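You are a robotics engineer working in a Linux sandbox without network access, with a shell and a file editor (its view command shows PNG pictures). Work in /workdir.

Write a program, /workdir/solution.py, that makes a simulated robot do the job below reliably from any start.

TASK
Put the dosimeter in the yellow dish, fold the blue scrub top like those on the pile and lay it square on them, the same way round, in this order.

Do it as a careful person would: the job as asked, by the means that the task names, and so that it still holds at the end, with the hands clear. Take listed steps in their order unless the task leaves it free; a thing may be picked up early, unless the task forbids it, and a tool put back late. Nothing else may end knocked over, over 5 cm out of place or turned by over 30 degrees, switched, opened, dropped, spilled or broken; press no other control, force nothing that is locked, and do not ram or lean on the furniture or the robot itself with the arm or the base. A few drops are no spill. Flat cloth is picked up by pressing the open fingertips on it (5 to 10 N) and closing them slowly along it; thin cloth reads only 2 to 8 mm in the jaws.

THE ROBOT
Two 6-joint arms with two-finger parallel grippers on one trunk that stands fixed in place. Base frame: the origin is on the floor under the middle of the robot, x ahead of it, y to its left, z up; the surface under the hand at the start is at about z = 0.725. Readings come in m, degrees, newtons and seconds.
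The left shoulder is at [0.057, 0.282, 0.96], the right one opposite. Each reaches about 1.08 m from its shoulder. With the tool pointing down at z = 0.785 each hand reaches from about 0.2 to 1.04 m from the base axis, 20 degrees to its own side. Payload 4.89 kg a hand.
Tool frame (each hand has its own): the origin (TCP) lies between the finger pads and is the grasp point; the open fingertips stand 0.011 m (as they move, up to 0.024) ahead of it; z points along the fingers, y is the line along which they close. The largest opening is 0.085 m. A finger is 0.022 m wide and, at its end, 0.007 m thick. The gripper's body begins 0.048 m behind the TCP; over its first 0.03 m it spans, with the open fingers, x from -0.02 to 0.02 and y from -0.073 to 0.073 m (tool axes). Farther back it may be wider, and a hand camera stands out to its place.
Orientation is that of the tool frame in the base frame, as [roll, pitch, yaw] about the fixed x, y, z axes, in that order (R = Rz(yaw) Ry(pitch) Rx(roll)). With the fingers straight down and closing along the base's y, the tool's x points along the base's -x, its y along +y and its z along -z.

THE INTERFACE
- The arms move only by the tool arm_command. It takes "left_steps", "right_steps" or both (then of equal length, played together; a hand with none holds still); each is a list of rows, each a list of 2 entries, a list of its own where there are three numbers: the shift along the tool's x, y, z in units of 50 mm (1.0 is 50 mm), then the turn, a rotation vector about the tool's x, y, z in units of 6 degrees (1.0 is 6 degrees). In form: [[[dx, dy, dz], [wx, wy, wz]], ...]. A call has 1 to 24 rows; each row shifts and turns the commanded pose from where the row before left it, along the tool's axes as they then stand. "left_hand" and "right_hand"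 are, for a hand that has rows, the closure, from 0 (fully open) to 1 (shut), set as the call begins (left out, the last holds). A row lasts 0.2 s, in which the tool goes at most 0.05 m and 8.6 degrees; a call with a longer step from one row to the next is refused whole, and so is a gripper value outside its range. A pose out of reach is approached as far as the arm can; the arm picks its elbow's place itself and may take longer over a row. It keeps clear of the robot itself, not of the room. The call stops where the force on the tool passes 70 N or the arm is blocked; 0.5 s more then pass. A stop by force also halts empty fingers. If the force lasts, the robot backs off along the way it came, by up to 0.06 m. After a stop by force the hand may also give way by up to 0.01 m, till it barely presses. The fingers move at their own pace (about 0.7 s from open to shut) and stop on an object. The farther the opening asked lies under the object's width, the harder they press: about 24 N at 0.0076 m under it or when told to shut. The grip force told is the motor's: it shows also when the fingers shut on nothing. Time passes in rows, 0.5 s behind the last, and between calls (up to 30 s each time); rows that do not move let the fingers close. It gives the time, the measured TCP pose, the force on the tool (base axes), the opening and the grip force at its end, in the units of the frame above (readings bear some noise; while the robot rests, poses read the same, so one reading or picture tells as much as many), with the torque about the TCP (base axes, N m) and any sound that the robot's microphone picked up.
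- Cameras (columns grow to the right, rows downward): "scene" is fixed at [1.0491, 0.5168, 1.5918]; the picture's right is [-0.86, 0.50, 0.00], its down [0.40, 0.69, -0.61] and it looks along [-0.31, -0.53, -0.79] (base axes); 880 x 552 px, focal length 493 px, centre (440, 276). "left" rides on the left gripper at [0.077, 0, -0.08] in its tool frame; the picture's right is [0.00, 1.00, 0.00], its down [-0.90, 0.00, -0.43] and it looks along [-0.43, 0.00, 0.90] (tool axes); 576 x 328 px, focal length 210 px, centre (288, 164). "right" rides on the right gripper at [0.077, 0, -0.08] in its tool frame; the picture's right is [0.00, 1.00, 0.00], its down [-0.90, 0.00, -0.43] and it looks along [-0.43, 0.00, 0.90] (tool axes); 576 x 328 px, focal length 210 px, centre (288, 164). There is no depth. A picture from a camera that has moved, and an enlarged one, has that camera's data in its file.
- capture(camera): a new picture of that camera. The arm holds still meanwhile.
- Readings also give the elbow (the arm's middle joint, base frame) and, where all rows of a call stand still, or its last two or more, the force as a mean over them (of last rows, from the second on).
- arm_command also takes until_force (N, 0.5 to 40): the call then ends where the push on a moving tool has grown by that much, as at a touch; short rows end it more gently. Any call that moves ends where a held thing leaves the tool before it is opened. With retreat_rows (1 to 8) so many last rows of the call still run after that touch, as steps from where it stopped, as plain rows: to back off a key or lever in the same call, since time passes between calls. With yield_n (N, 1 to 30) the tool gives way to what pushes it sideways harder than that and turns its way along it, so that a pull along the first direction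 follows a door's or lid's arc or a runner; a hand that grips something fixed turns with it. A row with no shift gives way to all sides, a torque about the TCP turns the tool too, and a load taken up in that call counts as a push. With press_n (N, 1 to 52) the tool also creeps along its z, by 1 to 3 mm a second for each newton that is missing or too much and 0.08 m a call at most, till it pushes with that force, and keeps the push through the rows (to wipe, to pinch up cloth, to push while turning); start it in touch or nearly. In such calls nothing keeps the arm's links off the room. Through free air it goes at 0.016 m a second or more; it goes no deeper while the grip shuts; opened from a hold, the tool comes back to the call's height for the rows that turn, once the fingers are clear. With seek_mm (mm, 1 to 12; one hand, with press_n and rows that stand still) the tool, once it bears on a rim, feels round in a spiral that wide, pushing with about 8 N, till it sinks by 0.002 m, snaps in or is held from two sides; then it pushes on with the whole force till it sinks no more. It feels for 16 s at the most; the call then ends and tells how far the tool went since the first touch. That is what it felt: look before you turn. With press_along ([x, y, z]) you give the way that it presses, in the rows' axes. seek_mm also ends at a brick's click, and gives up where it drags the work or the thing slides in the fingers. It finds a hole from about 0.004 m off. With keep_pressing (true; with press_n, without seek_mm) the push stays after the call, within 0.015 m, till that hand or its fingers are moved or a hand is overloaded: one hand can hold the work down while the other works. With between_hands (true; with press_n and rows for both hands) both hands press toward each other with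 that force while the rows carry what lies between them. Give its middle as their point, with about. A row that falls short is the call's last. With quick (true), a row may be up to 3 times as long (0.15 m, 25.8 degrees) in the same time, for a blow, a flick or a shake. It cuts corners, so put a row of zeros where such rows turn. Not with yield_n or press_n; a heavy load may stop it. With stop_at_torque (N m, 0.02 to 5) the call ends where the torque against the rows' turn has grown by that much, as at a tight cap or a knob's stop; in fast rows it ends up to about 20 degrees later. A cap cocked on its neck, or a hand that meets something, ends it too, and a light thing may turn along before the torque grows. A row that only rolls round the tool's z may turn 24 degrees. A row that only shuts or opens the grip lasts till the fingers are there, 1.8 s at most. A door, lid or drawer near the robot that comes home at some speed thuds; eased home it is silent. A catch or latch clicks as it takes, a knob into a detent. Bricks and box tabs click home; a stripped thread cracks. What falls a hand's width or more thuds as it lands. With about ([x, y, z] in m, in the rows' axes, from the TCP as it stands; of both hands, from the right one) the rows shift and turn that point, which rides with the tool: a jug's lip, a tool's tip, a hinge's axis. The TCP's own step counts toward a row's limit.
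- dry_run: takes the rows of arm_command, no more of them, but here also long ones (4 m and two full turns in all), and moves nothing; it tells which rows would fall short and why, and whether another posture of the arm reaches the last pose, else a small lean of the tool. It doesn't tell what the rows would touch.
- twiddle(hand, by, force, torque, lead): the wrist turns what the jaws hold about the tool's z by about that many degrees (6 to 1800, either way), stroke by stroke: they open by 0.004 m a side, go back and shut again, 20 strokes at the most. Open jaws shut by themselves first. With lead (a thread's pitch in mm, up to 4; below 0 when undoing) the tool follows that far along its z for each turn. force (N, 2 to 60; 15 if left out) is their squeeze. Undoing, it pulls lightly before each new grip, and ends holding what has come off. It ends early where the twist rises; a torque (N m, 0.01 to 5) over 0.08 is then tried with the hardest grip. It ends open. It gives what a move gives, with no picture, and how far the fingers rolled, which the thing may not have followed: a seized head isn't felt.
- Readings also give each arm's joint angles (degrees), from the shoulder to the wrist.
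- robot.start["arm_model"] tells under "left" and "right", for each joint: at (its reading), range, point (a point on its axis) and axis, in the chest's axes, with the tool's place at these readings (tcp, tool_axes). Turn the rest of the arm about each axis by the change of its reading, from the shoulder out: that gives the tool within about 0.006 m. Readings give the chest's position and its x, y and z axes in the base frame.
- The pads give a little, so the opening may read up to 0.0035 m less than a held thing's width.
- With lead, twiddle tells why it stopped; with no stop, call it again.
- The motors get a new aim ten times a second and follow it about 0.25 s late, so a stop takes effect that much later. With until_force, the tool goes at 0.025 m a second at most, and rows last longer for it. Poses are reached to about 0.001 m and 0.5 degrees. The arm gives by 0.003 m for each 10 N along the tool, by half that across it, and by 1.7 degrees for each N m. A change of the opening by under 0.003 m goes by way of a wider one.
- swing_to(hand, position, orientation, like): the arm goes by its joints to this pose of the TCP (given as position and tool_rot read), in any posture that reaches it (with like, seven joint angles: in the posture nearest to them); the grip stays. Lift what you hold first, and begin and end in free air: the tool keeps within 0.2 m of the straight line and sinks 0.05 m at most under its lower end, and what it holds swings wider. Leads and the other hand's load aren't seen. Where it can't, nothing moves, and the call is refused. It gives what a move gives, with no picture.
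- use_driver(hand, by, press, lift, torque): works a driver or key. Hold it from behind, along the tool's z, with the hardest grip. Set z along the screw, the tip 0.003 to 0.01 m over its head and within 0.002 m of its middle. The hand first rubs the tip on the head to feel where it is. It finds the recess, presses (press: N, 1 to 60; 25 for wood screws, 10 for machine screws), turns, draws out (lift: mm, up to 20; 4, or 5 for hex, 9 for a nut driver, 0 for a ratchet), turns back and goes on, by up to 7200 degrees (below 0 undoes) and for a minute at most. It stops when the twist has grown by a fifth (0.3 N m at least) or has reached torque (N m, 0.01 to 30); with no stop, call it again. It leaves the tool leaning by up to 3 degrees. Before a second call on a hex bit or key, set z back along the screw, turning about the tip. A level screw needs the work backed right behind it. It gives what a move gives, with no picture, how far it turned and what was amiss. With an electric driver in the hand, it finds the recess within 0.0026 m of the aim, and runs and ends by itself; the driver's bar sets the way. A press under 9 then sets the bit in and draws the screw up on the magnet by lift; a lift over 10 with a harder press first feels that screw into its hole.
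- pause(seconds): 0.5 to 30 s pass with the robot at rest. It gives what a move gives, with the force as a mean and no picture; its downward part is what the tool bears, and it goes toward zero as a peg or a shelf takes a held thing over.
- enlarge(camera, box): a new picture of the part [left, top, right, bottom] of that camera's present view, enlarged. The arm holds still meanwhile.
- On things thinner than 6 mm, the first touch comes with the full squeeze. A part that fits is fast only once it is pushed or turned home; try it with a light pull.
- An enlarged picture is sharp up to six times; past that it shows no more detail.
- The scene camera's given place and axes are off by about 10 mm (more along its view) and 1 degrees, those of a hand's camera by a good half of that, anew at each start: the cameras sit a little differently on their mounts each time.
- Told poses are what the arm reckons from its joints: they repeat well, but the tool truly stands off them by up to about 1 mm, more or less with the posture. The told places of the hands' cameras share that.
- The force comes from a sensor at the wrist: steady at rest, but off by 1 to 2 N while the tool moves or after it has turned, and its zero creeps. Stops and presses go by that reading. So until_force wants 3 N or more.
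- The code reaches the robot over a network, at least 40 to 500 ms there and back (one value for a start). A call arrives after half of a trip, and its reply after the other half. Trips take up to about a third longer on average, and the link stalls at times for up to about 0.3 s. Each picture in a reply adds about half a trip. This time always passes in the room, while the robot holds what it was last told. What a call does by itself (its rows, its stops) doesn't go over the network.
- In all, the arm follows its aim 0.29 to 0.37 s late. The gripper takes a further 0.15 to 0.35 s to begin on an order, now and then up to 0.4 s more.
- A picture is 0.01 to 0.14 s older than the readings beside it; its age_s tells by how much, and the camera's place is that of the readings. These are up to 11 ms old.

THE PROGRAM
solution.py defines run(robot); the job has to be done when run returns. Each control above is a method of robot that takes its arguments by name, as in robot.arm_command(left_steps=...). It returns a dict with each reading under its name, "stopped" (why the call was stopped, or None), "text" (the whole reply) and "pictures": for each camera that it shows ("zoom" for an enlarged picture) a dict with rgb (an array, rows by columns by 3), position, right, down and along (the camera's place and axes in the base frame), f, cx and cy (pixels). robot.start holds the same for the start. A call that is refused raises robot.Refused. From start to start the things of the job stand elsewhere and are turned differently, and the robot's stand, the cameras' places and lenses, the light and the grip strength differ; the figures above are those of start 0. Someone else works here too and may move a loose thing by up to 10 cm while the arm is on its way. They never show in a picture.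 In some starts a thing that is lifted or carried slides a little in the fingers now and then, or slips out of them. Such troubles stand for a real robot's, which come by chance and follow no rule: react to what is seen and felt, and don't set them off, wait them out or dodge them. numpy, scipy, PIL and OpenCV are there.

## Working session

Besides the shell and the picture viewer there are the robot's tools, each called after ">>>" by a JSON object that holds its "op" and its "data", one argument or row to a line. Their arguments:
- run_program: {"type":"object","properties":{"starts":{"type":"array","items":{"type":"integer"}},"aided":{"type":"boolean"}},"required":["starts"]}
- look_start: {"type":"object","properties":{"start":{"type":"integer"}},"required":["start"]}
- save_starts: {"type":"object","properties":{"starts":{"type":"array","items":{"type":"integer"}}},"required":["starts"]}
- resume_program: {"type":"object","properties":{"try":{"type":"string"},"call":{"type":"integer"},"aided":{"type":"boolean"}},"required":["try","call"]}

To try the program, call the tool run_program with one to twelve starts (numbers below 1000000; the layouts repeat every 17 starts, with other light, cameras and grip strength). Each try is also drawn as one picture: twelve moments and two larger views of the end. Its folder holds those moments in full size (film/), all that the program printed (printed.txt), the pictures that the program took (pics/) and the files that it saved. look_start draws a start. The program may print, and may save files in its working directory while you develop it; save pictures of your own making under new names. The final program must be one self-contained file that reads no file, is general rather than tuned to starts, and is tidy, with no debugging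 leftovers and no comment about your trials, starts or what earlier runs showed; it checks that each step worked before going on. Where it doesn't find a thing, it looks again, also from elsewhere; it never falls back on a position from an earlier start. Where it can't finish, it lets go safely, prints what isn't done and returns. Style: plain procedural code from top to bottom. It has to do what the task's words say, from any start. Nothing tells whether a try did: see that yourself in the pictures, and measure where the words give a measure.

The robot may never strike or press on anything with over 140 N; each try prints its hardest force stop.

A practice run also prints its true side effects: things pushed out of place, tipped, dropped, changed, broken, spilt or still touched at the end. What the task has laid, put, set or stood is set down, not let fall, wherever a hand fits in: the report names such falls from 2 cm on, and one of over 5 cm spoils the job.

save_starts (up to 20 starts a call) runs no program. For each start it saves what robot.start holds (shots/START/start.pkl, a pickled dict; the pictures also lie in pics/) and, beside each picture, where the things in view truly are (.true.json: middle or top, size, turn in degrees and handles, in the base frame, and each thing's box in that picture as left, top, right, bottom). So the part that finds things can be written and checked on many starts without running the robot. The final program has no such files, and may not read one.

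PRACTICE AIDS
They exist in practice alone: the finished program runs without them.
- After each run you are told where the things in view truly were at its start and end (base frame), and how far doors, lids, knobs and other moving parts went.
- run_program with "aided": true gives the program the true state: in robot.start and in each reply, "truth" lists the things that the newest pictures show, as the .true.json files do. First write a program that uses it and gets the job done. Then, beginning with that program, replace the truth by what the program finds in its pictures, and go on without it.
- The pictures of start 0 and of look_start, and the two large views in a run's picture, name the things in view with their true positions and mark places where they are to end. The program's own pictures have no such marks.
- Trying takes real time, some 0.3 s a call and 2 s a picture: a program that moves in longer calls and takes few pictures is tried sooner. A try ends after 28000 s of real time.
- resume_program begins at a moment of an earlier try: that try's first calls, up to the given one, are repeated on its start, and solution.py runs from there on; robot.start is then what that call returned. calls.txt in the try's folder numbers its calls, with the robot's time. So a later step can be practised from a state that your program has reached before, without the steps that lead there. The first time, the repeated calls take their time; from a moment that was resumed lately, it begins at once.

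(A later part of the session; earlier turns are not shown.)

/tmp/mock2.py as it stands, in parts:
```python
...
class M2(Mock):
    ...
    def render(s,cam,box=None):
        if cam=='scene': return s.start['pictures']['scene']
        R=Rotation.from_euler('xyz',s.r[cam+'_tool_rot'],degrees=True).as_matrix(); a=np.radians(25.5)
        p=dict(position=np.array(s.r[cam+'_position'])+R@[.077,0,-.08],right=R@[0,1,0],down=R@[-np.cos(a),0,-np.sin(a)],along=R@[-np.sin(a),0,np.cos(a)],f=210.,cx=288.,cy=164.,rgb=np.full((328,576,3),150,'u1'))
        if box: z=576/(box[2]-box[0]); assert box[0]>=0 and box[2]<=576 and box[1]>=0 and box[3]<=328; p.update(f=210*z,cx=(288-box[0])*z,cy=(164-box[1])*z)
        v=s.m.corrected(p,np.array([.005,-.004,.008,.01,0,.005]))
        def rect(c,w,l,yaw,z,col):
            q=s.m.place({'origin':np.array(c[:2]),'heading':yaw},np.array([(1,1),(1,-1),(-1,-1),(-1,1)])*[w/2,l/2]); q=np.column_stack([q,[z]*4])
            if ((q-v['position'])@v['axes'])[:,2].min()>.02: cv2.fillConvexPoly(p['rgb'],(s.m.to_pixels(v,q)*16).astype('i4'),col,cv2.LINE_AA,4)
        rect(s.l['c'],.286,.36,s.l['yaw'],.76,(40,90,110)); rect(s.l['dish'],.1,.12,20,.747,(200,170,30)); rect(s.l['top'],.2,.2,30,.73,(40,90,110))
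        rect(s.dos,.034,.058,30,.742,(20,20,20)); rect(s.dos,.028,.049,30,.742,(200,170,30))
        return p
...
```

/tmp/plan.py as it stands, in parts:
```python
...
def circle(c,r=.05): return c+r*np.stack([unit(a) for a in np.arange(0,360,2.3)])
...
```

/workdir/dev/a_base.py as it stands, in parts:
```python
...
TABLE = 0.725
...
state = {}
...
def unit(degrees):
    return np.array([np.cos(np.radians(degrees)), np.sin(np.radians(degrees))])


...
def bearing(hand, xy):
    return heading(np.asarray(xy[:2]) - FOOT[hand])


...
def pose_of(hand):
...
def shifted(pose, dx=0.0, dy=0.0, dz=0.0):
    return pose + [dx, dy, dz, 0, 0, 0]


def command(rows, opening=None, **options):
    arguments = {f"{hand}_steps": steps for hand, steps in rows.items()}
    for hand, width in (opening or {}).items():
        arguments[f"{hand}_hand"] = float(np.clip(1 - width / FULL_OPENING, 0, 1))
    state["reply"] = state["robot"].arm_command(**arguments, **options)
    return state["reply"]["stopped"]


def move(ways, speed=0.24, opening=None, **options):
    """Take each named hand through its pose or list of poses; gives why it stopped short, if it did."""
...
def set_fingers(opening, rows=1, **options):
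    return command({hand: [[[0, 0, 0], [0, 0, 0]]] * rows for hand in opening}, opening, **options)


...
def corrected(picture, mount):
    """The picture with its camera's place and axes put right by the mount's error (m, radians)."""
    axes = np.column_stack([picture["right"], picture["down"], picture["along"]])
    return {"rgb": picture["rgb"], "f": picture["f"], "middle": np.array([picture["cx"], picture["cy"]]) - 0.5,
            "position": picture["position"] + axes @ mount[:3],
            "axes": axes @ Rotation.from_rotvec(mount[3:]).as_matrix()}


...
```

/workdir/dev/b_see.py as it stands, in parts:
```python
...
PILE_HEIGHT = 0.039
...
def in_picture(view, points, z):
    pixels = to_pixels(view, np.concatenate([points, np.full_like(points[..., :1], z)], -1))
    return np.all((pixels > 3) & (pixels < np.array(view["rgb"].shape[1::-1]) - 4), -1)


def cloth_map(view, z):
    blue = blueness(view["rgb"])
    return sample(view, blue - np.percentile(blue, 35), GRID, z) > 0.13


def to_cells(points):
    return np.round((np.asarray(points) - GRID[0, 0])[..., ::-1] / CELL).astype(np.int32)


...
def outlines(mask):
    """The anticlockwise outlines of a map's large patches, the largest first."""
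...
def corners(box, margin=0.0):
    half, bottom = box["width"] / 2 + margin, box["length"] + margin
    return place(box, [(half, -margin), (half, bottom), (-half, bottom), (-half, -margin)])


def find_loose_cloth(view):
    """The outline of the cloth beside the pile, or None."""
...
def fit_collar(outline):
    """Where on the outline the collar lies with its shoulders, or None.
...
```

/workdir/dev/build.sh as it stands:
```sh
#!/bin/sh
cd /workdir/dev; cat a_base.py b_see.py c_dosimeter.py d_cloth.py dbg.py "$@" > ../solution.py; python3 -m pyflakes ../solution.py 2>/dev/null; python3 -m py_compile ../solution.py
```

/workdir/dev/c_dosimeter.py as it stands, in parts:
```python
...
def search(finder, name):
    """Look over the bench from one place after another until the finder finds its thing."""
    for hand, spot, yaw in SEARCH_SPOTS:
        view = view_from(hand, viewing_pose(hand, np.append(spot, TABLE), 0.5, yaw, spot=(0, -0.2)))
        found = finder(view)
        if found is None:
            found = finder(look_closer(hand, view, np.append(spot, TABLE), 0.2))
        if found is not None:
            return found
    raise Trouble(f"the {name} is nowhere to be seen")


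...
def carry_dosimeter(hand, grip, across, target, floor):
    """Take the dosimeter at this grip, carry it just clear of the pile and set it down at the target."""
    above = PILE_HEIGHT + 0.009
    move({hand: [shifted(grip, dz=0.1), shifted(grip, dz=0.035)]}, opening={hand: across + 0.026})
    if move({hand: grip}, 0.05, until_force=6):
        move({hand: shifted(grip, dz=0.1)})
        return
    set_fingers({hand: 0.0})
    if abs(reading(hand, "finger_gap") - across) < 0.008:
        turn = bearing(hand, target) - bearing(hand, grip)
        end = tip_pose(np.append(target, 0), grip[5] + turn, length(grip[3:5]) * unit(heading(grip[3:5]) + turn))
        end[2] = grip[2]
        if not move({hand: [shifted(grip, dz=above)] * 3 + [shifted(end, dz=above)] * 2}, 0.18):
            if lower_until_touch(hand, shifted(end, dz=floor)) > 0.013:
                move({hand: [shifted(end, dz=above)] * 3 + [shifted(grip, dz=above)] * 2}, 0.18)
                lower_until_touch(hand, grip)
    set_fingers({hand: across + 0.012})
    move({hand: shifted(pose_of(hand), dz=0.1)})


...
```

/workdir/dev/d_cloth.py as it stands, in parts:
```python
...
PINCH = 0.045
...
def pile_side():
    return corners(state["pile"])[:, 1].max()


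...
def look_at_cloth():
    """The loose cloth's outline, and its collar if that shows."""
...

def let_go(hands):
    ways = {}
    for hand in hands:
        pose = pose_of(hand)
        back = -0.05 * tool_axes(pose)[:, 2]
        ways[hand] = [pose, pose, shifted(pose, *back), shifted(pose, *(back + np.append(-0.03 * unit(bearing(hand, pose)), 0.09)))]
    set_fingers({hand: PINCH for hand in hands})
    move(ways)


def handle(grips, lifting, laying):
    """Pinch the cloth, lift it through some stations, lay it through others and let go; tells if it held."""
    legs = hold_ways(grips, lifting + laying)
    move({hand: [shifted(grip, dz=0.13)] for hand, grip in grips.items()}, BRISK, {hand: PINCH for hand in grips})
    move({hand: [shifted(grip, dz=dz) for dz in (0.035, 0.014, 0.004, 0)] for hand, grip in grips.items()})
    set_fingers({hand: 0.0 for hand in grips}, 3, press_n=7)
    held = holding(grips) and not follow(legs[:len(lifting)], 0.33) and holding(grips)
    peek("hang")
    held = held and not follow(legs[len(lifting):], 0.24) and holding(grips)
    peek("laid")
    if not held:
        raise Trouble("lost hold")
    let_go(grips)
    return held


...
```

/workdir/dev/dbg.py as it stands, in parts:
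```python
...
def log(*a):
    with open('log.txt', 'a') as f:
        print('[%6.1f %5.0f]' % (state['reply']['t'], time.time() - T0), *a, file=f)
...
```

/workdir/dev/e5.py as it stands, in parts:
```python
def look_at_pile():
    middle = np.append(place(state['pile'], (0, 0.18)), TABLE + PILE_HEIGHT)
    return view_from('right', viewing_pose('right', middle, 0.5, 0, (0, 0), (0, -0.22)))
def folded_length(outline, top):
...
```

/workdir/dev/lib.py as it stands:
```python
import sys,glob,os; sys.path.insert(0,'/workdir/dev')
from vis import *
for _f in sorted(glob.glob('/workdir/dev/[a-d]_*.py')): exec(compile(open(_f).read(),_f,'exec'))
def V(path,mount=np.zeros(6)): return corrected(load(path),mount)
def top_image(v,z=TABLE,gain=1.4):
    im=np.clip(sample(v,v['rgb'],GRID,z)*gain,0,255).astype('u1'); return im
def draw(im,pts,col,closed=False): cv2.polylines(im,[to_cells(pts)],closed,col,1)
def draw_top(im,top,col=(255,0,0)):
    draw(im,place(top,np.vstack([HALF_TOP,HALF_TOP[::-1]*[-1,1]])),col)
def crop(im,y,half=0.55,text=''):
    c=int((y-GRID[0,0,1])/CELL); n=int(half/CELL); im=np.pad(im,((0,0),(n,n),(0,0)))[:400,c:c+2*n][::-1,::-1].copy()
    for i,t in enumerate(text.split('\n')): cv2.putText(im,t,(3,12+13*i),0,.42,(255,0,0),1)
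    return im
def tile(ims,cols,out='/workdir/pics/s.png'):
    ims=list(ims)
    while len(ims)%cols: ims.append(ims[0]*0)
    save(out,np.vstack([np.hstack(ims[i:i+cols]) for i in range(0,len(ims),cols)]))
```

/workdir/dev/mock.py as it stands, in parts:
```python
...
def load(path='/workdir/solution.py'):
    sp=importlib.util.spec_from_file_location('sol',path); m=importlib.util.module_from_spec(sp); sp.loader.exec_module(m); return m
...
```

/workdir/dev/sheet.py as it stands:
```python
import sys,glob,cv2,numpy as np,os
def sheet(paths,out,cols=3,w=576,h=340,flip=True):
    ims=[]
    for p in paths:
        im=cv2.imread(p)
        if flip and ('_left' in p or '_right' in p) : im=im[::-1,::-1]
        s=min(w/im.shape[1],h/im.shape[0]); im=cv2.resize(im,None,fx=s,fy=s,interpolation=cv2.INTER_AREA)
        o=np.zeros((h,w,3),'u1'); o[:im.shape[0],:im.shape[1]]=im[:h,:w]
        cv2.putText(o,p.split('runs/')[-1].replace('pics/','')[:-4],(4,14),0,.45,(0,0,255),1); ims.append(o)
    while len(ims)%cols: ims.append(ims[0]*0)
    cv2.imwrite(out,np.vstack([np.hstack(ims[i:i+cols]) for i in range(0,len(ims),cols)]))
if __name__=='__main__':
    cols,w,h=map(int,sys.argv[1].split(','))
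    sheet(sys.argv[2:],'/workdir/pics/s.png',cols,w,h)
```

```bash
cd /workdir; python3 - <<'E'
s=open('dev/mock2.py').read()
s=s.replace("        rect(s.l['c'],.286","        for yy in np.arange(-.8,.9,.1): rect((s.l['xe']-.1,yy),.11,.2,0,.725,(100,100,100))\n        rect(s.l['c'],.286")
open('dev/mock2.py','w').write(s)
E
cat >> dev/lib.py <<'E'
def PV(path):
    d=pickle.load(open(path,'rb')); p=d['picture']; p['rgb']=cv2.imdecode(p['rgb'],1); state.update(d['state'])
    return corrected(p,state['mount'][d['camera'].rstrip('Z')])
E
python3 dev/mock2.py 12 | cut -c1-200;  grep -B3 '<< find_pile' /tmp/mk/log.txt | cut -c1-200 | tail -4; python3 - <<'E'
exec(open('/workdir/dev/lib.py').read())
v=PV(sorted(glob.glob('/tmp/mk/v*right.pkl'))[-1]); z=TABLE+.031
for o in outlines(cloth_map(v,z)):
    r=cv2.minAreaRect(o.astype('f4')); print(r,cv2.contourArea(o.astype('f4')),in_picture(v,o,z).mean())
E
```

```text
start 12
42, in pile_side
    return corners(state["pile"])[:, 1].max()
           ~~~~~~~^^^^^^^^^^^^^^^
  File "/workdir/solution.py", line 437, in corners
    half, bottom = box["width"] / 2 + margin, box["length"] + margin
                   ~~~^^^^^^^^^
TypeError: 'NoneType' object is not subscriptable

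 t 53.6
[  53.6     1] call62 4r 1.8s r [0.773, -0.114, 1.162, 7, 3, 0] F[0.0, 0.0, 0.0] g0.0850 l [0.42, 0.42, 1.085, 0, 0, 0] F[0.0, 0.0, 0.0] g0.0850 {'quick': True} 
[  53.6     1] pic63 right
[  53.6     1] >> find_pile {'f': 210.0, 'middle': array([287.5, 163.5]), 'position': array([ 0.687, -0.112,  1.223])}
[  53.6     1] << find_pile None
((0.8354268670082092, -0.09388342499732971), (0.2927890717983246, 0.3669854700565338), 85.01795959472656) 0.10609453560819238 0.9437689969604863
((0.78774493932724, 0.4693475365638733), (0.19359511137008667, 0.18914000689983368), 30.11225128173828) 0.03377012421883396 0.7213114754098361
```

```bash
cd /workdir; sed -i 's/middle, 0.5, 0, (0, 0), (0, -0.22))/middle, 0.52, 0, (-8, 0), (0, -0.12))/' dev/e5.py; sed -i 's/0.5, yaw, spot=(0, -0.2))/0.58, yaw, spot=(0, -0.14))/' dev/c_dosimeter.py; dev/build.sh e5.py; for s in 0 1 3 8 12 5; do python3 dev/mock2.py $s 2>&1 | cut -c1-200 | head -3; grep -e '<< find_pile' -e '<< find_bench' /tmp/mk/log.txt | cut -c1-200 ; done
```

```text
start 0
 t 201.6
[   1.8     0] << find_pile {'origin': array([ 1.058, -0.208]), 'heading': 5.217, 'width': 0.297, 'length': 0.387}
[  55.2     1] << find_pile {'origin': array([ 1.043, -0.208]), 'heading': 4.081, 'width': 0.29, 'length': 0.377}
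[  57.4     1] << find_bench_edge [0.    0.612]
start 1
  UNREACH 40 left (6, [0.98, 0.26, 0.88, 6.84, 9.86, 55.26], {'spare': 0.001, 'bend': 10.293, 'roll': 58.696, 'joints': [[0.98, 0.265, 0.879], [0.951, 0.223, 1.116], [0.852, 0.23, 1.105], [0.862, 0.36
  UNREACH 49 left (6, [0.98, 0.26, 0.88, 6.84, 9.86, 55.26], {'spare': 0.001, 'bend': 10.293, 'roll': 58.696, 'joints': [[0.98, 0.265, 0.879], [0.951, 0.223, 1.116], [0.852, 0.23, 1.105], [0.862, 0.36
[   1.8     0] << find_pile {'origin': array([ 1.065, -0.198]), 'heading': 2.302, 'width': 0.297, 'length': 0.387}
[  54.8     1] << find_pile {'origin': array([ 1.05 , -0.195]), 'heading': 2.524, 'width': 0.29, 'length': 0.377}
[  57.0     1] << find_bench_edge [0.    0.612]
start 3
 t 199.6
[   1.8     0] << find_pile {'origin': array([ 1.031, -0.3  ]), 'heading': -1.558, 'width': 0.297, 'length': 0.386}
[  55.0     1] << find_pile {'origin': array([ 1.016, -0.296]), 'heading': -2.016, 'width': 0.29, 'length': 0.377}
[  57.0     1] << find_bench_edge [0.    0.562]
start 8
 t 201.4
[   1.8     0] << find_pile {'origin': array([ 1.001, -0.141]), 'heading': 0.892, 'width': 0.296, 'length': 0.385}
[  54.2     1] << find_pile {'origin': array([ 0.99, -0.14]), 'heading': 0.423, 'width': 0.291, 'length': 0.378}
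[  56.2     1] << find_bench_edge [0.    0.562]
start 12
 t 199.0
[   1.8     0] << find_pile {'origin': array([ 1.042, -0.111]), 'heading': -5.37, 'width': 0.296, 'length': 0.386}
[  54.0     1] << find_pile {'origin': array([ 1.029, -0.111]), 'heading': -5.073, 'width': 0.29, 'length': 0.378}
[  56.2     1] << find_bench_edge [0.    0.562]
start 5
 t 198.6
[   1.6     0] << find_pile {'origin': array([ 1.142, -0.201]), 'heading': -1.401, 'width': 0.297, 'length': 0.389}
[  53.8     1] << find_pile {'origin': array([ 1.124, -0.201]), 'heading': -2.45, 'width': 0.29, 'length': 0.378}
[  56.0     1] << find_bench_edge [0.    0.612]
```

```bash
cd /workdir; python3 - <<'E'
s=open('dev/a_base.py').read()
s=s.replace('''def command(''','''def above(hand, pose, height):
    """A pose over this one, and a little nearer to the arm so that it is in reach as well."""
    return shifted(pose, *(-1.8 * height ** 2 * unit(bearing(hand, pose))), height)


def command(''')
open('dev/a_base.py','w').write(s)
s=open('dev/c_dosimeter.py').read()
s=s.replace("shifted(grip, dz=0.1)","above(hand, grip, 0.1)").replace("move({hand: shifted(pose_of(hand), dz=0.1)})","move({hand: [above(hand, pose_of(hand), height) for height in (0.03, 0.1)]})")
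s=s.replace("above = PILE_HEIGHT","clear = PILE_HEIGHT").replace("dz=above","dz=clear")
open('dev/c_dosimeter.py','w').write(s)
s=open('dev/d_cloth.py').read()
s=s.replace("[shifted(grip, dz=0.13)]","above(hand, grip, 0.13)")
old=s[s.index('def let_go'):s.index('def handle')]
s=s.replace(old,'''def let_go(hands):
    set_fingers({hand: PINCH for hand in hands})
    move({hand: [above(hand, pose_of(hand), height) for height in (0.045, 0.13)] for hand in hands})


''')
open('dev/d_cloth.py','w').write(s)
E
dev/build.sh e5.py; for s in 1 5 14; do python3 dev/mock2.py $s 2>&1 | cut -c1-200 | head -3;  done
```

```text
start 1
 t 202.59999999999994
start 5
 t 196.19999999999996
start 14
 t 198.39999999999992
```

>>> {"op": "run_program", "data": {
  "starts": [0,1,3,8,12,5],
  "aided": true
}}

```text
start 0: the program ran to its end; ended at 107 s after 85 calls; force stops 0; side effects: none; picture: runs/005_start0/film.png
truly, at the start (base frame, m): dosimeter middle [0.78, 0.084, 0.733], turned -70.0 degrees; dosimeter dish top [0.823, -0.502, 0.729], turned -117.0 degrees; blue scrub top middle [0.915, 0.372, 0.764], its own corners (two of the hem, then the upper outer ends) [[0.805, 0.446, 0.727], [0.875, 0.402, 0.727], [0.886, 0.309, 0.726], [0.868, 0.509, 0.726]], the middle of its top edge [1.03, 0.333, 0.727], 14% lying open; folded blue scrub top middle [0.847, -0.222, 0.754], turned -86.0 degrees; folded blue scrub top middle [0.851, -0.215, 0.734], turned -88.0 degrees; yellow dish middle [0.823, -0.502, 0.736], turned -117.0 degrees
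truly, at the end (base frame, m): dosimeter middle [0.823, -0.501, 0.737], turned -111.0 degrees; dosimeter dish top [0.823, -0.502, 0.729], turned -117.0 degrees; blue scrub top middle [0.915, 0.372, 0.764], its own corners (two of the hem, then the upper outer ends) [[0.805, 0.446, 0.727], [0.875, 0.402, 0.727], [0.886, 0.309, 0.726], [0.868, 0.509, 0.726]], the middle of its top edge [1.03, 0.333, 0.727], 14% lying open
in locate
    target = np.append((last_seen or search(finder, name))["centre"], LABEL_Z)
                                     ~~~~~~^^^^^^^^^^^^^^
  File "solution.py", line 543, in search
    raise Trouble(f"the {name} is nowhere to be seen")
<run_path>.Trouble: the dosimeter is nowhere to be seen

start 1: the program ran to its end; ended at 113 s after 85 calls; force stops 0; side effects: none; picture: runs/005_start1/film.png
truly, at the start (base frame, m): dosimeter middle [0.769, 0.104, 0.733], turned 138.0 degrees; dosimeter dish top [0.819, -0.467, 0.729], turned -87.0 degrees; blue scrub top middle [0.869, 0.298, 0.764], its own corners (two of the hem, then the upper outer ends) [[0.744, 0.341, 0.727], [0.823, 0.317, 0.727], [0.856, 0.23, 0.726], [0.788, 0.419, 0.726]], the middle of its top edge [0.99, 0.289, 0.727], 14% lying open; folded blue scrub top middle [0.854, -0.203, 0.754], turned -88.0 degrees; folded blue scrub top middle [0.86, -0.198, 0.734], turned -91.0 degrees
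truly, at the end (base frame, m): dosimeter middle [0.819, -0.467, 0.737], turned 98.0 degrees; dosimeter dish top [0.819, -0.467, 0.729], turned -87.0 degrees; blue scrub top middle [0.869, 0.298, 0.764], its own corners (two of the hem, then the upper outer ends) [[0.744, 0.341, 0.727], [0.823, 0.317, 0.727], [0.856, 0.23, 0.726], [0.788, 0.419, 0.726]], the middle of its top edge [0.99, 0.289, 0.727], 14% lying open
in locate
    target = np.append((last_seen or search(finder, name))["centre"], LABEL_Z)
                                     ~~~~~~^^^^^^^^^^^^^^
  File "solution.py", line 543, in search
    raise Trouble(f"the {name} is nowhere to be seen")
<run_path>.Trouble: the dosimeter is nowhere to be seen

start 3: the program ran to its end; ended at 129 s after 90 calls; force stops 0; side effects: none; picture: runs/005_start3/film.png
truly, at the start (base frame, m): dosimeter middle [0.783, -0.059, 0.733], turned 4.0 degrees; dosimeter dish top [0.789, -0.549, 0.729], turned -114.0 degrees; blue scrub top middle [0.799, 0.213, 0.764], its own corners (two of the hem, then the upper outer ends) [[0.705, 0.307, 0.727], [0.765, 0.251, 0.727], [0.757, 0.158, 0.726], [0.78, 0.357, 0.726]], the middle of its top edge [0.903, 0.152, 0.727], 14% lying open; folded blue scrub top middle [0.82, -0.289, 0.754], turned -92.0 degrees; folded blue scrub top middle [0.825, -0.288, 0.734], turned -94.0 degrees
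truly, at the end (base frame, m): dosimeter middle [0.79, -0.547, 0.737], turned -32.0 degrees; dosimeter dish top [0.789, -0.549, 0.729], turned -114.0 degrees; blue scrub top middle [0.903, 0.259, 0.738], its own corners (two of the hem, then the upper outer ends) [[1.0, 0.523, 0.727], [0.624, 0.282, 0.731], [1.026, -0.069, 0.732], [0.941, 0.531, 0.731]], the middle of its top edge [0.791, 0.19, 0.727], 39% lying open
n.py", line 752, in draw_out
    grips = best_poses({"left": grip_choices(point, TABLE, pointing, ANY_WAY)})
  File "solution.py", line 128, in best_poses
    raise OutOfReach(f"the {hand} hand cannot reach {np.round(point, 2)}")
<run_path>.OutOfReach: the left hand cannot reach [ 1.   -0.08  0.72]

start 8: the program ran to its end; ended at 231 s after 140 calls; force stops 0; side effects: none; picture: runs/005_start8/film.png
truly, at the start (base frame, m): dosimeter middle [0.675, 0.074, 0.733], turned 89.0 degrees; dosimeter dish top [0.697, -0.382, 0.729], turned -93.0 degrees; blue scrub top middle [0.892, 0.46, 0.764], its own corners (two of the hem, then the upper outer ends) [[0.768, 0.506, 0.727], [0.846, 0.48, 0.727], [0.877, 0.392, 0.726], [0.814, 0.583, 0.726]], the middle of its top edge [1.013, 0.448, 0.727], 14% lying open; folded blue scrub top middle [0.793, -0.143, 0.754], turned -89.0 degrees; folded blue scrub top middle [0.798, -0.138, 0.734], turned -91.0 degrees
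truly, at the end (base frame, m): dosimeter middle [0.695, -0.381, 0.737], turned 54.0 degrees; dosimeter dish top [0.697, -0.382, 0.729], turned -93.0 degrees; blue scrub top middle [0.773, 0.345, 0.74], its own corners (two of the hem, then the upper outer ends) [[0.907, 0.702, 0.742], [0.748, 0.463, 0.729], [0.673, 0.127, 0.726], [0.657, 0.248, 0.762]], the middle of its top edge [0.605, 0.151, 0.727], 33% lying open

start 12: the program ran to its end; ended at 83 s after 85 calls; force stops 0; side effects: none; picture: runs/005_start12/film.png
truly, at the start (base frame, m): dosimeter middle [0.747, 0.132, 0.733], turned -19.0 degrees; dosimeter dish top [0.766, -0.356, 0.729], turned -57.0 degrees; blue scrub top middle [0.792, 0.503, 0.764], its own corners (two of the hem, then the upper outer ends) [[0.663, 0.535, 0.727], [0.744, 0.517, 0.727], [0.785, 0.434, 0.726], [0.701, 0.616, 0.726]], the middle of its top edge [0.913, 0.504, 0.727], 14% lying open; folded blue scrub top middle [0.833, -0.094, 0.754], turned -95.0 degrees; folded blue scrub top middle [0.838, -0.097, 0.734], turned -98.0 degrees
truly, at the end (base frame, m): dosimeter middle [0.766, -0.357, 0.737], turned -52.0 degrees; dosimeter dish top [0.766, -0.356, 0.729], turned -57.0 degrees; blue scrub top middle [0.792, 0.503, 0.764], its own corners (two of the hem, then the upper outer ends) [[0.663, 0.535, 0.727], [0.744, 0.517, 0.727], [0.785, 0.434, 0.726], [0.701, 0.616, 0.726]], the middle of its top edge [0.913, 0.504, 0.727], 14% lying open
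in locate
    target = np.append((last_seen or search(finder, name))["centre"], LABEL_Z)
                                     ~~~~~~^^^^^^^^^^^^^^
  File "solution.py", line 543, in search
    raise Trouble(f"the {name} is nowhere to be seen")
<run_path>.Trouble: the dosimeter is nowhere to be seen

start 5: the program ran to its end; ended at 233 s after 137 calls; force stops 0; side effects: none; picture: runs/005_start5/film.png
truly, at the start (base frame, m): dosimeter middle [0.744, 0.053, 0.733], turned 151.0 degrees; dosimeter dish top [0.778, -0.438, 0.729], turned -76.0 degrees; blue scrub top middle [0.879, 0.447, 0.764], its own corners (two of the hem, then the upper outer ends) [[0.747, 0.452, 0.727], [0.829, 0.452, 0.727], [0.887, 0.378, 0.726], [0.767, 0.54, 0.726]], the middle of its top edge [0.998, 0.474, 0.727], 14% lying open; yellow dish middle [0.778, -0.438, 0.736], turned -76.0 degrees; folded blue scrub top middle [0.927, -0.194, 0.754], turned -92.0 degrees; folded blue scrub top middle [0.932, -0.193, 0.734], turned -95.0 degrees
truly, at the end (base frame, m): dosimeter middle [0.778, -0.437, 0.737], turned 115.0 degrees; dosimeter dish top [0.778, -0.438, 0.729], turned -76.0 degrees; blue scrub top middle [0.83, 0.356, 0.744], its own corners (two of the hem, then the upper outer ends) [[0.633, 0.084, 0.727], [0.722, 0.331, 0.727], [0.916, 0.625, 0.726], [0.757, 0.143, 0.726]], the middle of its top edge [0.969, 0.34, 0.727], 36% lying open
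```

```bash
cd /workdir; for s in 3 8 5; do echo == $s; grep -e '>> draw' -e '>> spread' -e '>> fold' -e '<< look_at_cloth' -e diameter -e 'no:' -e STOP -e '<< find_pile' -e '<< find_bench' -e 'folded' -e '<< lower' runs/005_start$s/log.txt | cut -c1-190; done
cat > dev/tops.py <<'E'
"""tops.py cols rundir...: all views from above with fits"""
exec(open('/workdir/dev/lib.py').read())
import re
ims=[]
for d in sys.argv[2:]:
    txt=open(d+'/log.txt').read()
    for m in re.finditer(r'>> look_at_cloth.*?pic(\d+) left',txt,re.S):
        v=PV(d+'/v%03d_left.pkl'%int(m[1])); im=top_image(v); o=find_loose_cloth(v); t=d[-11:]+' '+m[1]
        if o is not None:
            top=fit_collar(o)
            if top: draw_top(im,top); t+=' %.2f %s'%(top['score'],np.round(top['clear'],2))
        draw(im,corners(state['pile']),(0,255,0),True)
        tr=state['truth'].get('blue scrub top')
        if tr:
            for i,c in enumerate(tr['own_corners']+[tr['neck']]): cv2.circle(im,tuple(to_cells(c[:2])),3,[(255,0,0),(255,140,0),(255,255,0),(255,255,255),(255,0,255)][i],-1)
        g=re.search(r'call\d+ [^\n]*press_n',txt[m.end():])
        if g:
            for q in re.findall(r' [lr] \[([-\d.]+), ([-\d.]+)',g[0]): cv2.drawMarker(im,tuple(to_cells(np.array(q,float))),(0,0,0),0,9)
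        ims.append(crop(im,pile_side()+.33,.56,text=t)[35:360])
tile(ims,int(sys.argv[1]))
E
python3 dev/tops.py 3 runs/005_start8 runs/005_start5
```

```text
== 3
[   1.6     4] << find_pile {'origin': array([ 0.977, -0.291]), 'heading': -2.07, 'width': 0.276, 'length': 0.358}
[  63.3    81] call56 6r 2.9s r [0.79, -0.548, 0.754, 0, 0, -122] F[0.6, 0.4, 1.2] g0.0319 {'until_force': 4} STOP stopped in row 6 (right hand): the force on the tool changed by as much as 
[  63.3    81] << lower_until_touch -0.0
[  71.8    90] << find_pile {'origin': array([ 0.993, -0.293]), 'heading': -1.245, 'width': 0.273, 'length': 0.355}
[  74.9    93] << find_bench_edge [0.   0.56]
[  76.2    95] << look_at_cloth ['..', None]
[  76.2    95] diameter 0.3144333722260001 [[0.699 0.31 ]
[  76.2    95] >> draw_out .. 409
[ 102.3   307] << look_at_cloth ['..', None]
[ 102.3   307] diameter 0.6390403903395342 [[ 0.936  0.569]
[ 102.3   307] >> spread_by_ends .. [444, 60]
[ 128.8   539] << look_at_cloth ['..', None]
[ 128.8   539] diameter 0.6593199229974684 [[ 0.955  0.55 ]
[ 128.8   539] >> draw_out .. 276
== 8
[   1.7     4] << find_pile {'origin': array([ 0.964, -0.139]), 'heading': -3.857, 'width': 0.28, 'length': 0.365}
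[  56.2    79] call59 6r 2.8s r [0.695, -0.381, 0.754, 0, 0, -36] F[0.6, -0.1, 1.1] g0.0319 {'until_force': 4} STOP stopped in row 6 (right hand): the force on the tool changed by as much as
[  56.2    79] << lower_until_touch 0.0
[  63.1    86] << find_pile {'origin': array([ 0.962, -0.147]), 'heading': -3.191, 'width': 0.271, 'length': 0.354}
[  65.3    89] << find_bench_edge [0.    0.558]
[  66.5    91] << look_at_cloth ['..', None]
[  66.5    91] diameter 0.32869559735072407 [[0.761 0.509]
[  66.5    91] >> draw_out .. 0
[  94.3   313] << look_at_cloth ['..', None]
[  94.3   313] diameter 0.6088843740491123 [[0.924 0.735]
[  94.3   313] >> spread_by_ends .. [417, 3]
[ 120.7   572] << look_at_cloth ['..', {'origin': array([0.894, 0.037]), 'heading': -111.942, 'score': 0.419, 'clear': [0.116, 0.199], 'contrast': 0.027592383, 'face': 1}]
[ 120.7   572] diameter 0.6440460817344146 [[0.944 0.662]
[ 120.7   572] >> spread_by_side .. {'origin': array([0.894, 0.037]), 'heading': -111.942, 'score': 0.419, 'clear': [0.116, 0.199], 'contrast': 0.027592383, 'face': 1} -1
[ 149.7   827] << look_at_cloth ['..', {'origin': array([0.762, 0.061]), 'heading': -99.601, 'score': 0.445, 'clear': [0.174, 0.188], 'contrast': 0.00900865, 'face': -1}]
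[ 149.7   827] diameter 0.6652621981482595 [[1.069 0.613]
[ 149.7   827] >> spread_by_side .. {'origin': array([0.762, 0.061]), 'heading': -99.601, 'score': 0.445, 'clear': [0.174, 0.188], 'contrast': 0.00900865, 'face': -1} 1
[ 149.7   828] no: the right hand cannot reach [0.98 0.12 0.72]
[ 149.7   828] >> draw_out .. 33
[ 177.2  1027] << look_at_cloth ['..', None]
[ 177.2  1027] diameter 0.6672516610530849 [[0.909 0.734]
[ 177.2  1027] >> spread_by_ends .. [453, 36]
[ 207.1  1228] << look_at_cloth ['..', {'origin': array([0.781, 0.684]), 'heading': 110.226, 'score': 0.622, 'clear': [0.35, 0.101], 'contrast': 0.0074357986, 'face': -1}]
[ 207.1  1228] diameter 0.7152344814391595 [[0.987 0.716]
[ 207.1  1228] >> spread_by_side .. {'origin': array([0.781, 0.684]), 'heading': 110.226, 'score': 0.622, 'clear': [0.35, 0.101], 'contrast': 0.0074357986, 'face': -1} 1
[ 207.1  1228] no: the right hand cannot reach [0.63 0.53 0.72]
[ 207.1  1228] >> draw_out .. 288
== 5
[   2.1     3] << find_pile {'origin': array([ 1.115, -0.204]), 'heading': -2.258, 'width': 0.275, 'length': 0.363}
[  55.8    77] call56 6r 2.7s r [0.778, -0.438, 0.754, 0, 0, 25] F[0.7, 0.3, 0.5] g0.0321 {'until_force': 4} STOP stopped in row 6 (right hand): the force on the tool changed by as much as w
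[  55.8    77] << lower_until_touch 0.0
[  61.6    84] << find_pile {'origin': array([ 1.096, -0.203]), 'heading': -3.085, 'width': 0.272, 'length': 0.355}
[  64.5    87] << find_bench_edge [0.   0.61]
[  66.4    89] << look_at_cloth ['..', None]
[  66.4    89] diameter 0.32630058049656085 [[0.747 0.536]
[  66.4    89] >> draw_out .. 67
[  96.1   321] << look_at_cloth ['..', None]
[  96.1   321] diameter 0.6431572547598615 [[0.932 0.678]
[  96.1   321] >> spread_by_ends .. [441, 48]
[ 124.9   566] << look_at_cloth ['..', {'origin': array([0.71 , 0.111]), 'heading': -133.229, 'score': 0.516, 'clear': [0.257, 0.357], 'contrast': 0.06547012, 'face': 1}]
[ 124.9   566] diameter 0.6398829771604182 [[0.602 0.494]
[ 124.9   566] >> fold_hem_under {'origin': array([0.71 , 0.111]), 'heading': -133.229, 'score': 0.516, 'clear': [0.257, 0.357], 'contrast': 0.06547012, 'face': 1} 0.18
[ 124.9   566] no: the arms would be in each other's way
[ 124.9   566] >> spread_by_side .. {'origin': array([0.71 , 0.111]), 'heading': -133.229, 'score': 0.516, 'clear': [0.257, 0.357], 'contrast': 0.06547012, 'face': 1} 1
[ 124.9   566] no: the hem corner does not show
[ 124.9   566] >> draw_out .. 330
[ 155.0   772] << look_at_cloth ['..', None]
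[ 155.0   772] diameter 0.685965816574701 [[ 0.949  0.66 ]
[ 155.0   772] >> spread_by_ends .. [534, 168]
[ 178.8   971] << look_at_cloth ['..', {'origin': array([0.743, 0.539]), 'heading': 135.121, 'score': 0.597, 'clear': [0.36, 0.225], 'contrast': 0.0060699466, 'face': -1}]
[ 178.8   971] diameter 0.6937176984593769 [[ 1.005  0.682]
[ 178.8   971] >> fold_hem_under {'origin': array([0.743, 0.539]), 'heading': 135.121, 'score': 0.597, 'clear': [0.36, 0.225], 'contrast': 0.0060699466, 'face': -1} 0.18
[ 210.0  1282] << look_at_cloth ['..', None]
[ 210.0  1282] diameter 0.5714264887207104 [[ 0.754  0.561]
[ 210.0  1282] >> draw_out .. 162
```

View /workdir/pics/s.png

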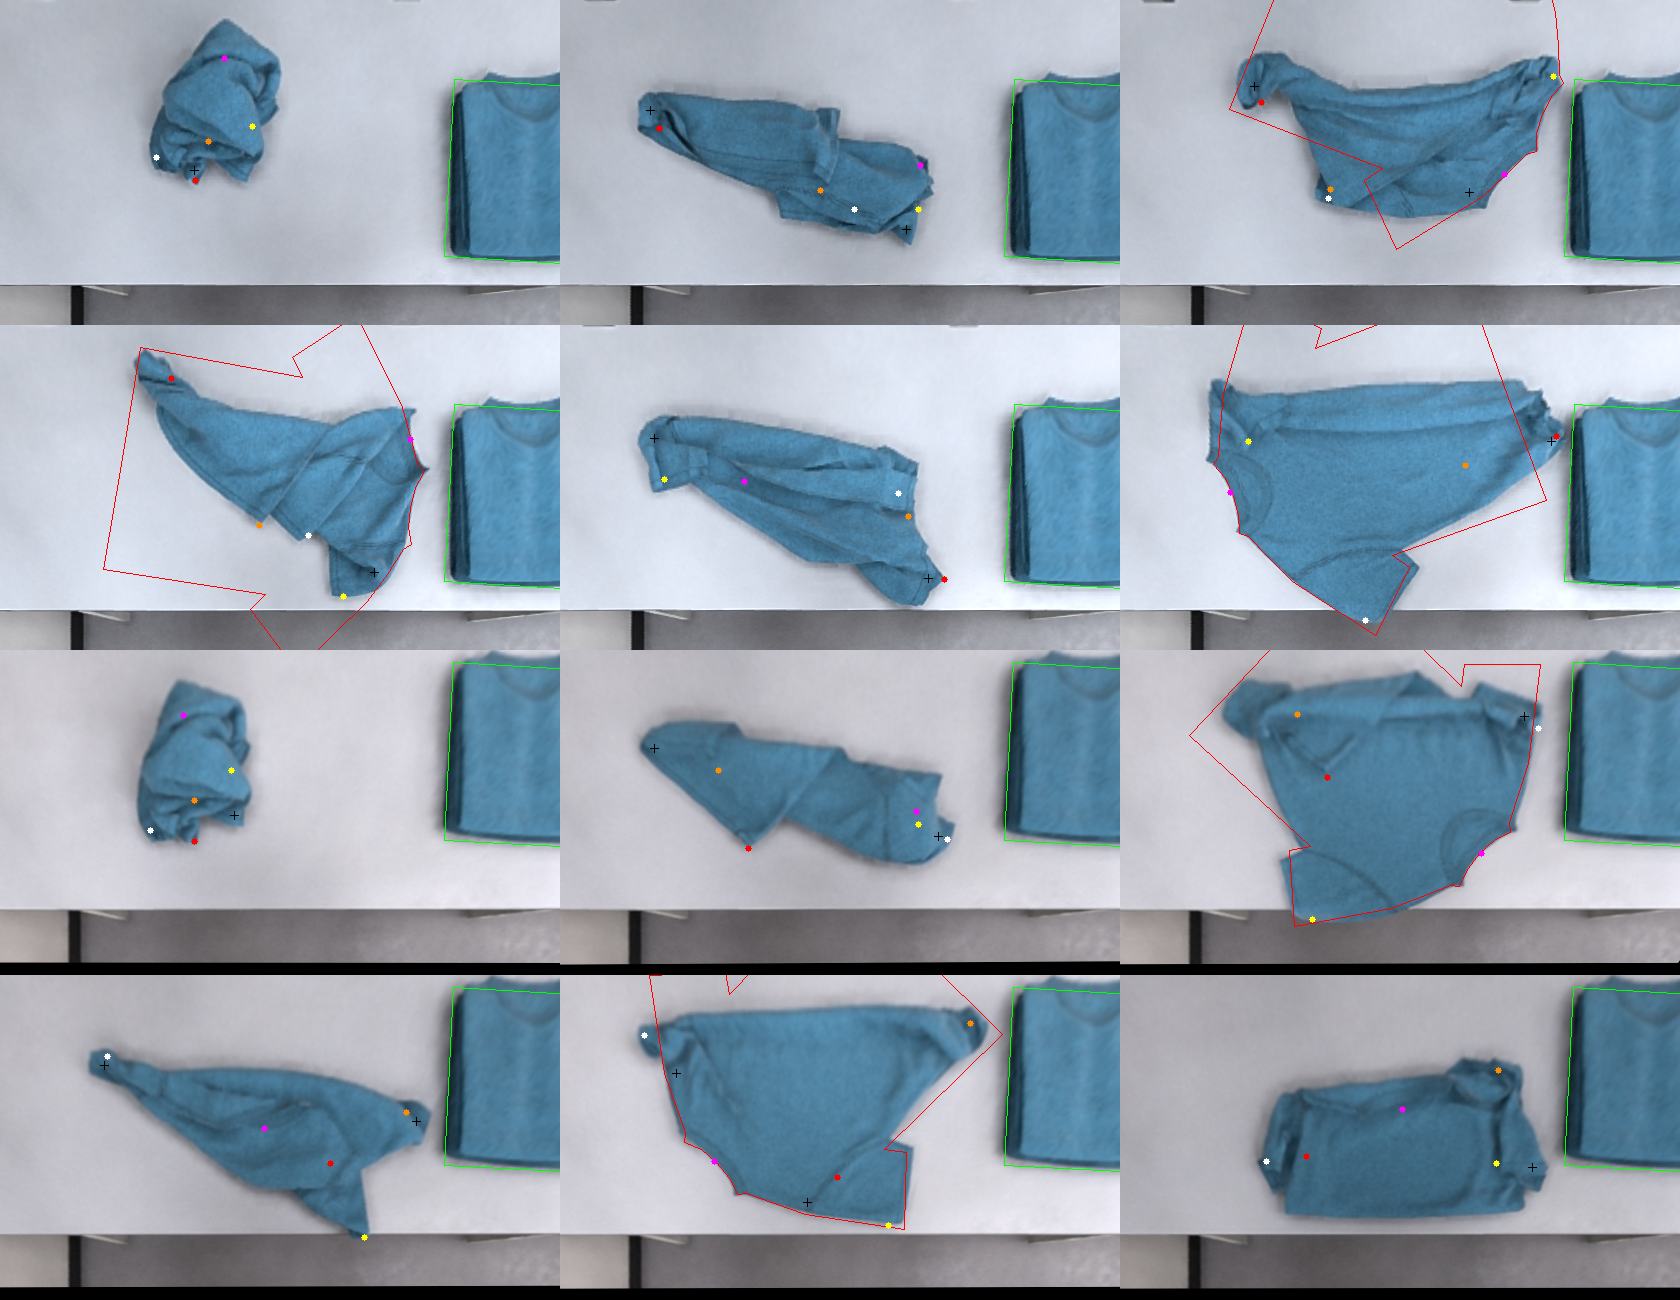

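```bash
cd /workdir; awk '/>> fold_hem_under/{n++} n==2' runs/005_start5/log.txt | head -22 | cut -c1-230; ls runs/005_start5/pics | grep scene.png | tail -5; ls runs/005_start5/film; f=$(ls runs/005_start5/pics/*scene.png | tail -4 | head -2); g=$(ls runs/005_start5/pics/*left.png | tail -1); python3 dev/sheet.py 2,880,552 $f $g $(ls runs/005_start5/pics/*scene.png | tail -6 | head -1)
```

```text
[ 178.8   971] >> fold_hem_under {'origin': array([0.743, 0.539]), 'heading': 135.121, 'score': 0.597, 'clear': [0.36, 0.225], 'contrast': 0.0060699466, 'face': -1} 0.18
[ 182.9   974] call116 10r 4.1s l [0.899, 0.6, 0.878, 0, 0, 45] F[-1.5, 1.0, 2.7] g0.0452 r [0.65, 0.322, 0.875, 12, 12, 45] F[-0.8, -0.1, 1.5] g0.0448 {'quick': True} 
[ 184.8   983] call117 6r 1.9s l [0.931, 0.607, 0.749, 0, 0, 45] F[-1.7, 0.6, 5.4] g0.0452 r [0.673, 0.347, 0.75, 13, 13, 45] F[-1.0, 0.4, 3.3] g0.0448  
[ 190.9  1051] call118 3r 6.1s l [0.932, 0.607, 0.752, 0, 0, 45] F[-1.9, 0.6, 6.9] g0.0043 r [0.674, 0.347, 0.752, 13, 13, 45] F[-1.0, -0.9, 7.6] g0.0048 {'press_n': 7} 
[ 194.0  1103] call119 12r 3.1s l [0.902, 0.458, 1.272, 29, 1, 90] F[-3.7, 2.4, 2.3] g0.0043 r [0.894, 0.092, 1.272, 46, 28, 90] F[-2.8, 0.1, 0.0] g0.0043 {'quick': True} 
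[ 194.0  1103] peek hang
[ 194.0  1107] pic120 scene ([[0.803, 0.462, 0.727], [1.012, 0.086, 0.729], [0.877, 0.058, 1.109], [0.905, 0.537, 1.206]], [0.873, 0.284, 1.213], 0.17, 1.276)
[ 200.5  1202] call121 24r 6.5s l [0.846, 0.459, 0.853, 0, 0, 90] F[-2.5, 0.9, 2.5] g0.0041 r [0.842, 0.096, 0.855, 10, 6, 90] F[-2.6, 0.4, 0.6] g0.0043  
[ 201.7  1224] call122 3r 1.2s l [0.879, 0.459, 0.761, 0, 0, 90] F[-2.6, 0.9, 4.0] g0.0041 r [0.873, 0.095, 0.761, 15, 9, 90] F[-2.0, 0.6, 2.8] g0.0043  
[ 201.7  1224] peek laid
[ 201.7  1228] pic123 scene ([[0.768, 0.469, 0.726], [0.939, 0.084, 0.734], [0.754, 0.089, 0.75], [0.758, 0.548, 0.738]], [0.847, 0.28, 0.766], 0.4, 0.782)
[ 204.2  1257] call124 1r 2.5s l [0.879, 0.459, 0.759, 0, 0, 90] F[-2.2, 1.0, 3.0] g0.0456 r [0.874, 0.094, 0.76, 15, 9, 90] F[-2.2, 0.2, 1.4] g0.0444  
[ 206.4  1274] call125 3r 2.2s l [0.849, 0.458, 0.889, 0, 0, 90] F[-2.4, 1.5, 2.4] g0.0456 r [0.848, 0.077, 0.889, 15, 9, 90] F[-2.3, 0.3, 1.3] g0.0444  
[ 206.4  1274] << fold_hem_under None
[ 206.4  1274] >> look_at_cloth
[ 210.0  1280] call126 9r 3.6s l [0.63, 0.373, 1.265, 9, 0, 0] F[0.5, 0.1, 0.9] g0.0853 r [0.421, -0.421, 1.086, 0, 0, 0] F[0.2, 0.4, -1.0] g0.0848 {'quick': True} 
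[ 210.0  1282] pic127 left ([[0.766, 0.469, 0.726], [0.939, 0.084, 0.732], [0.753, 0.089, 0.75], [0.757, 0.548, 0.737]], [0.86, 0.276, 0.75], 0.4, 0.792)
[ 210.0  1282] << look_at_cloth ['..', None]
[ 210.0  1282] diameter 0.5714264887207104 [[ 0.754  0.561]
 [ 0.74  -0.01 ]] done ['rope', 'ends', 'rope', 'ends', 'hem']
[ 210.0  1282] >> draw_out .. 162
[ 213.6  1285] call128 7r 3.6s l [0.715, 0.032, 0.878, 0, 0, -4] F[0.0, 0.2, 0.5] g0.0452 {'quick': True} 
132_scene.png
144_scene.png
147_scene.png
157_scene.png
160_scene.png
00_0s.png
01_17s.png
02_41s.png
03_58s.png
04_82s.png
05_96s.png
06_118s.png
07_136s.png
08_167s.png
09_183s.png
10_214s.png
11_233s.png
```

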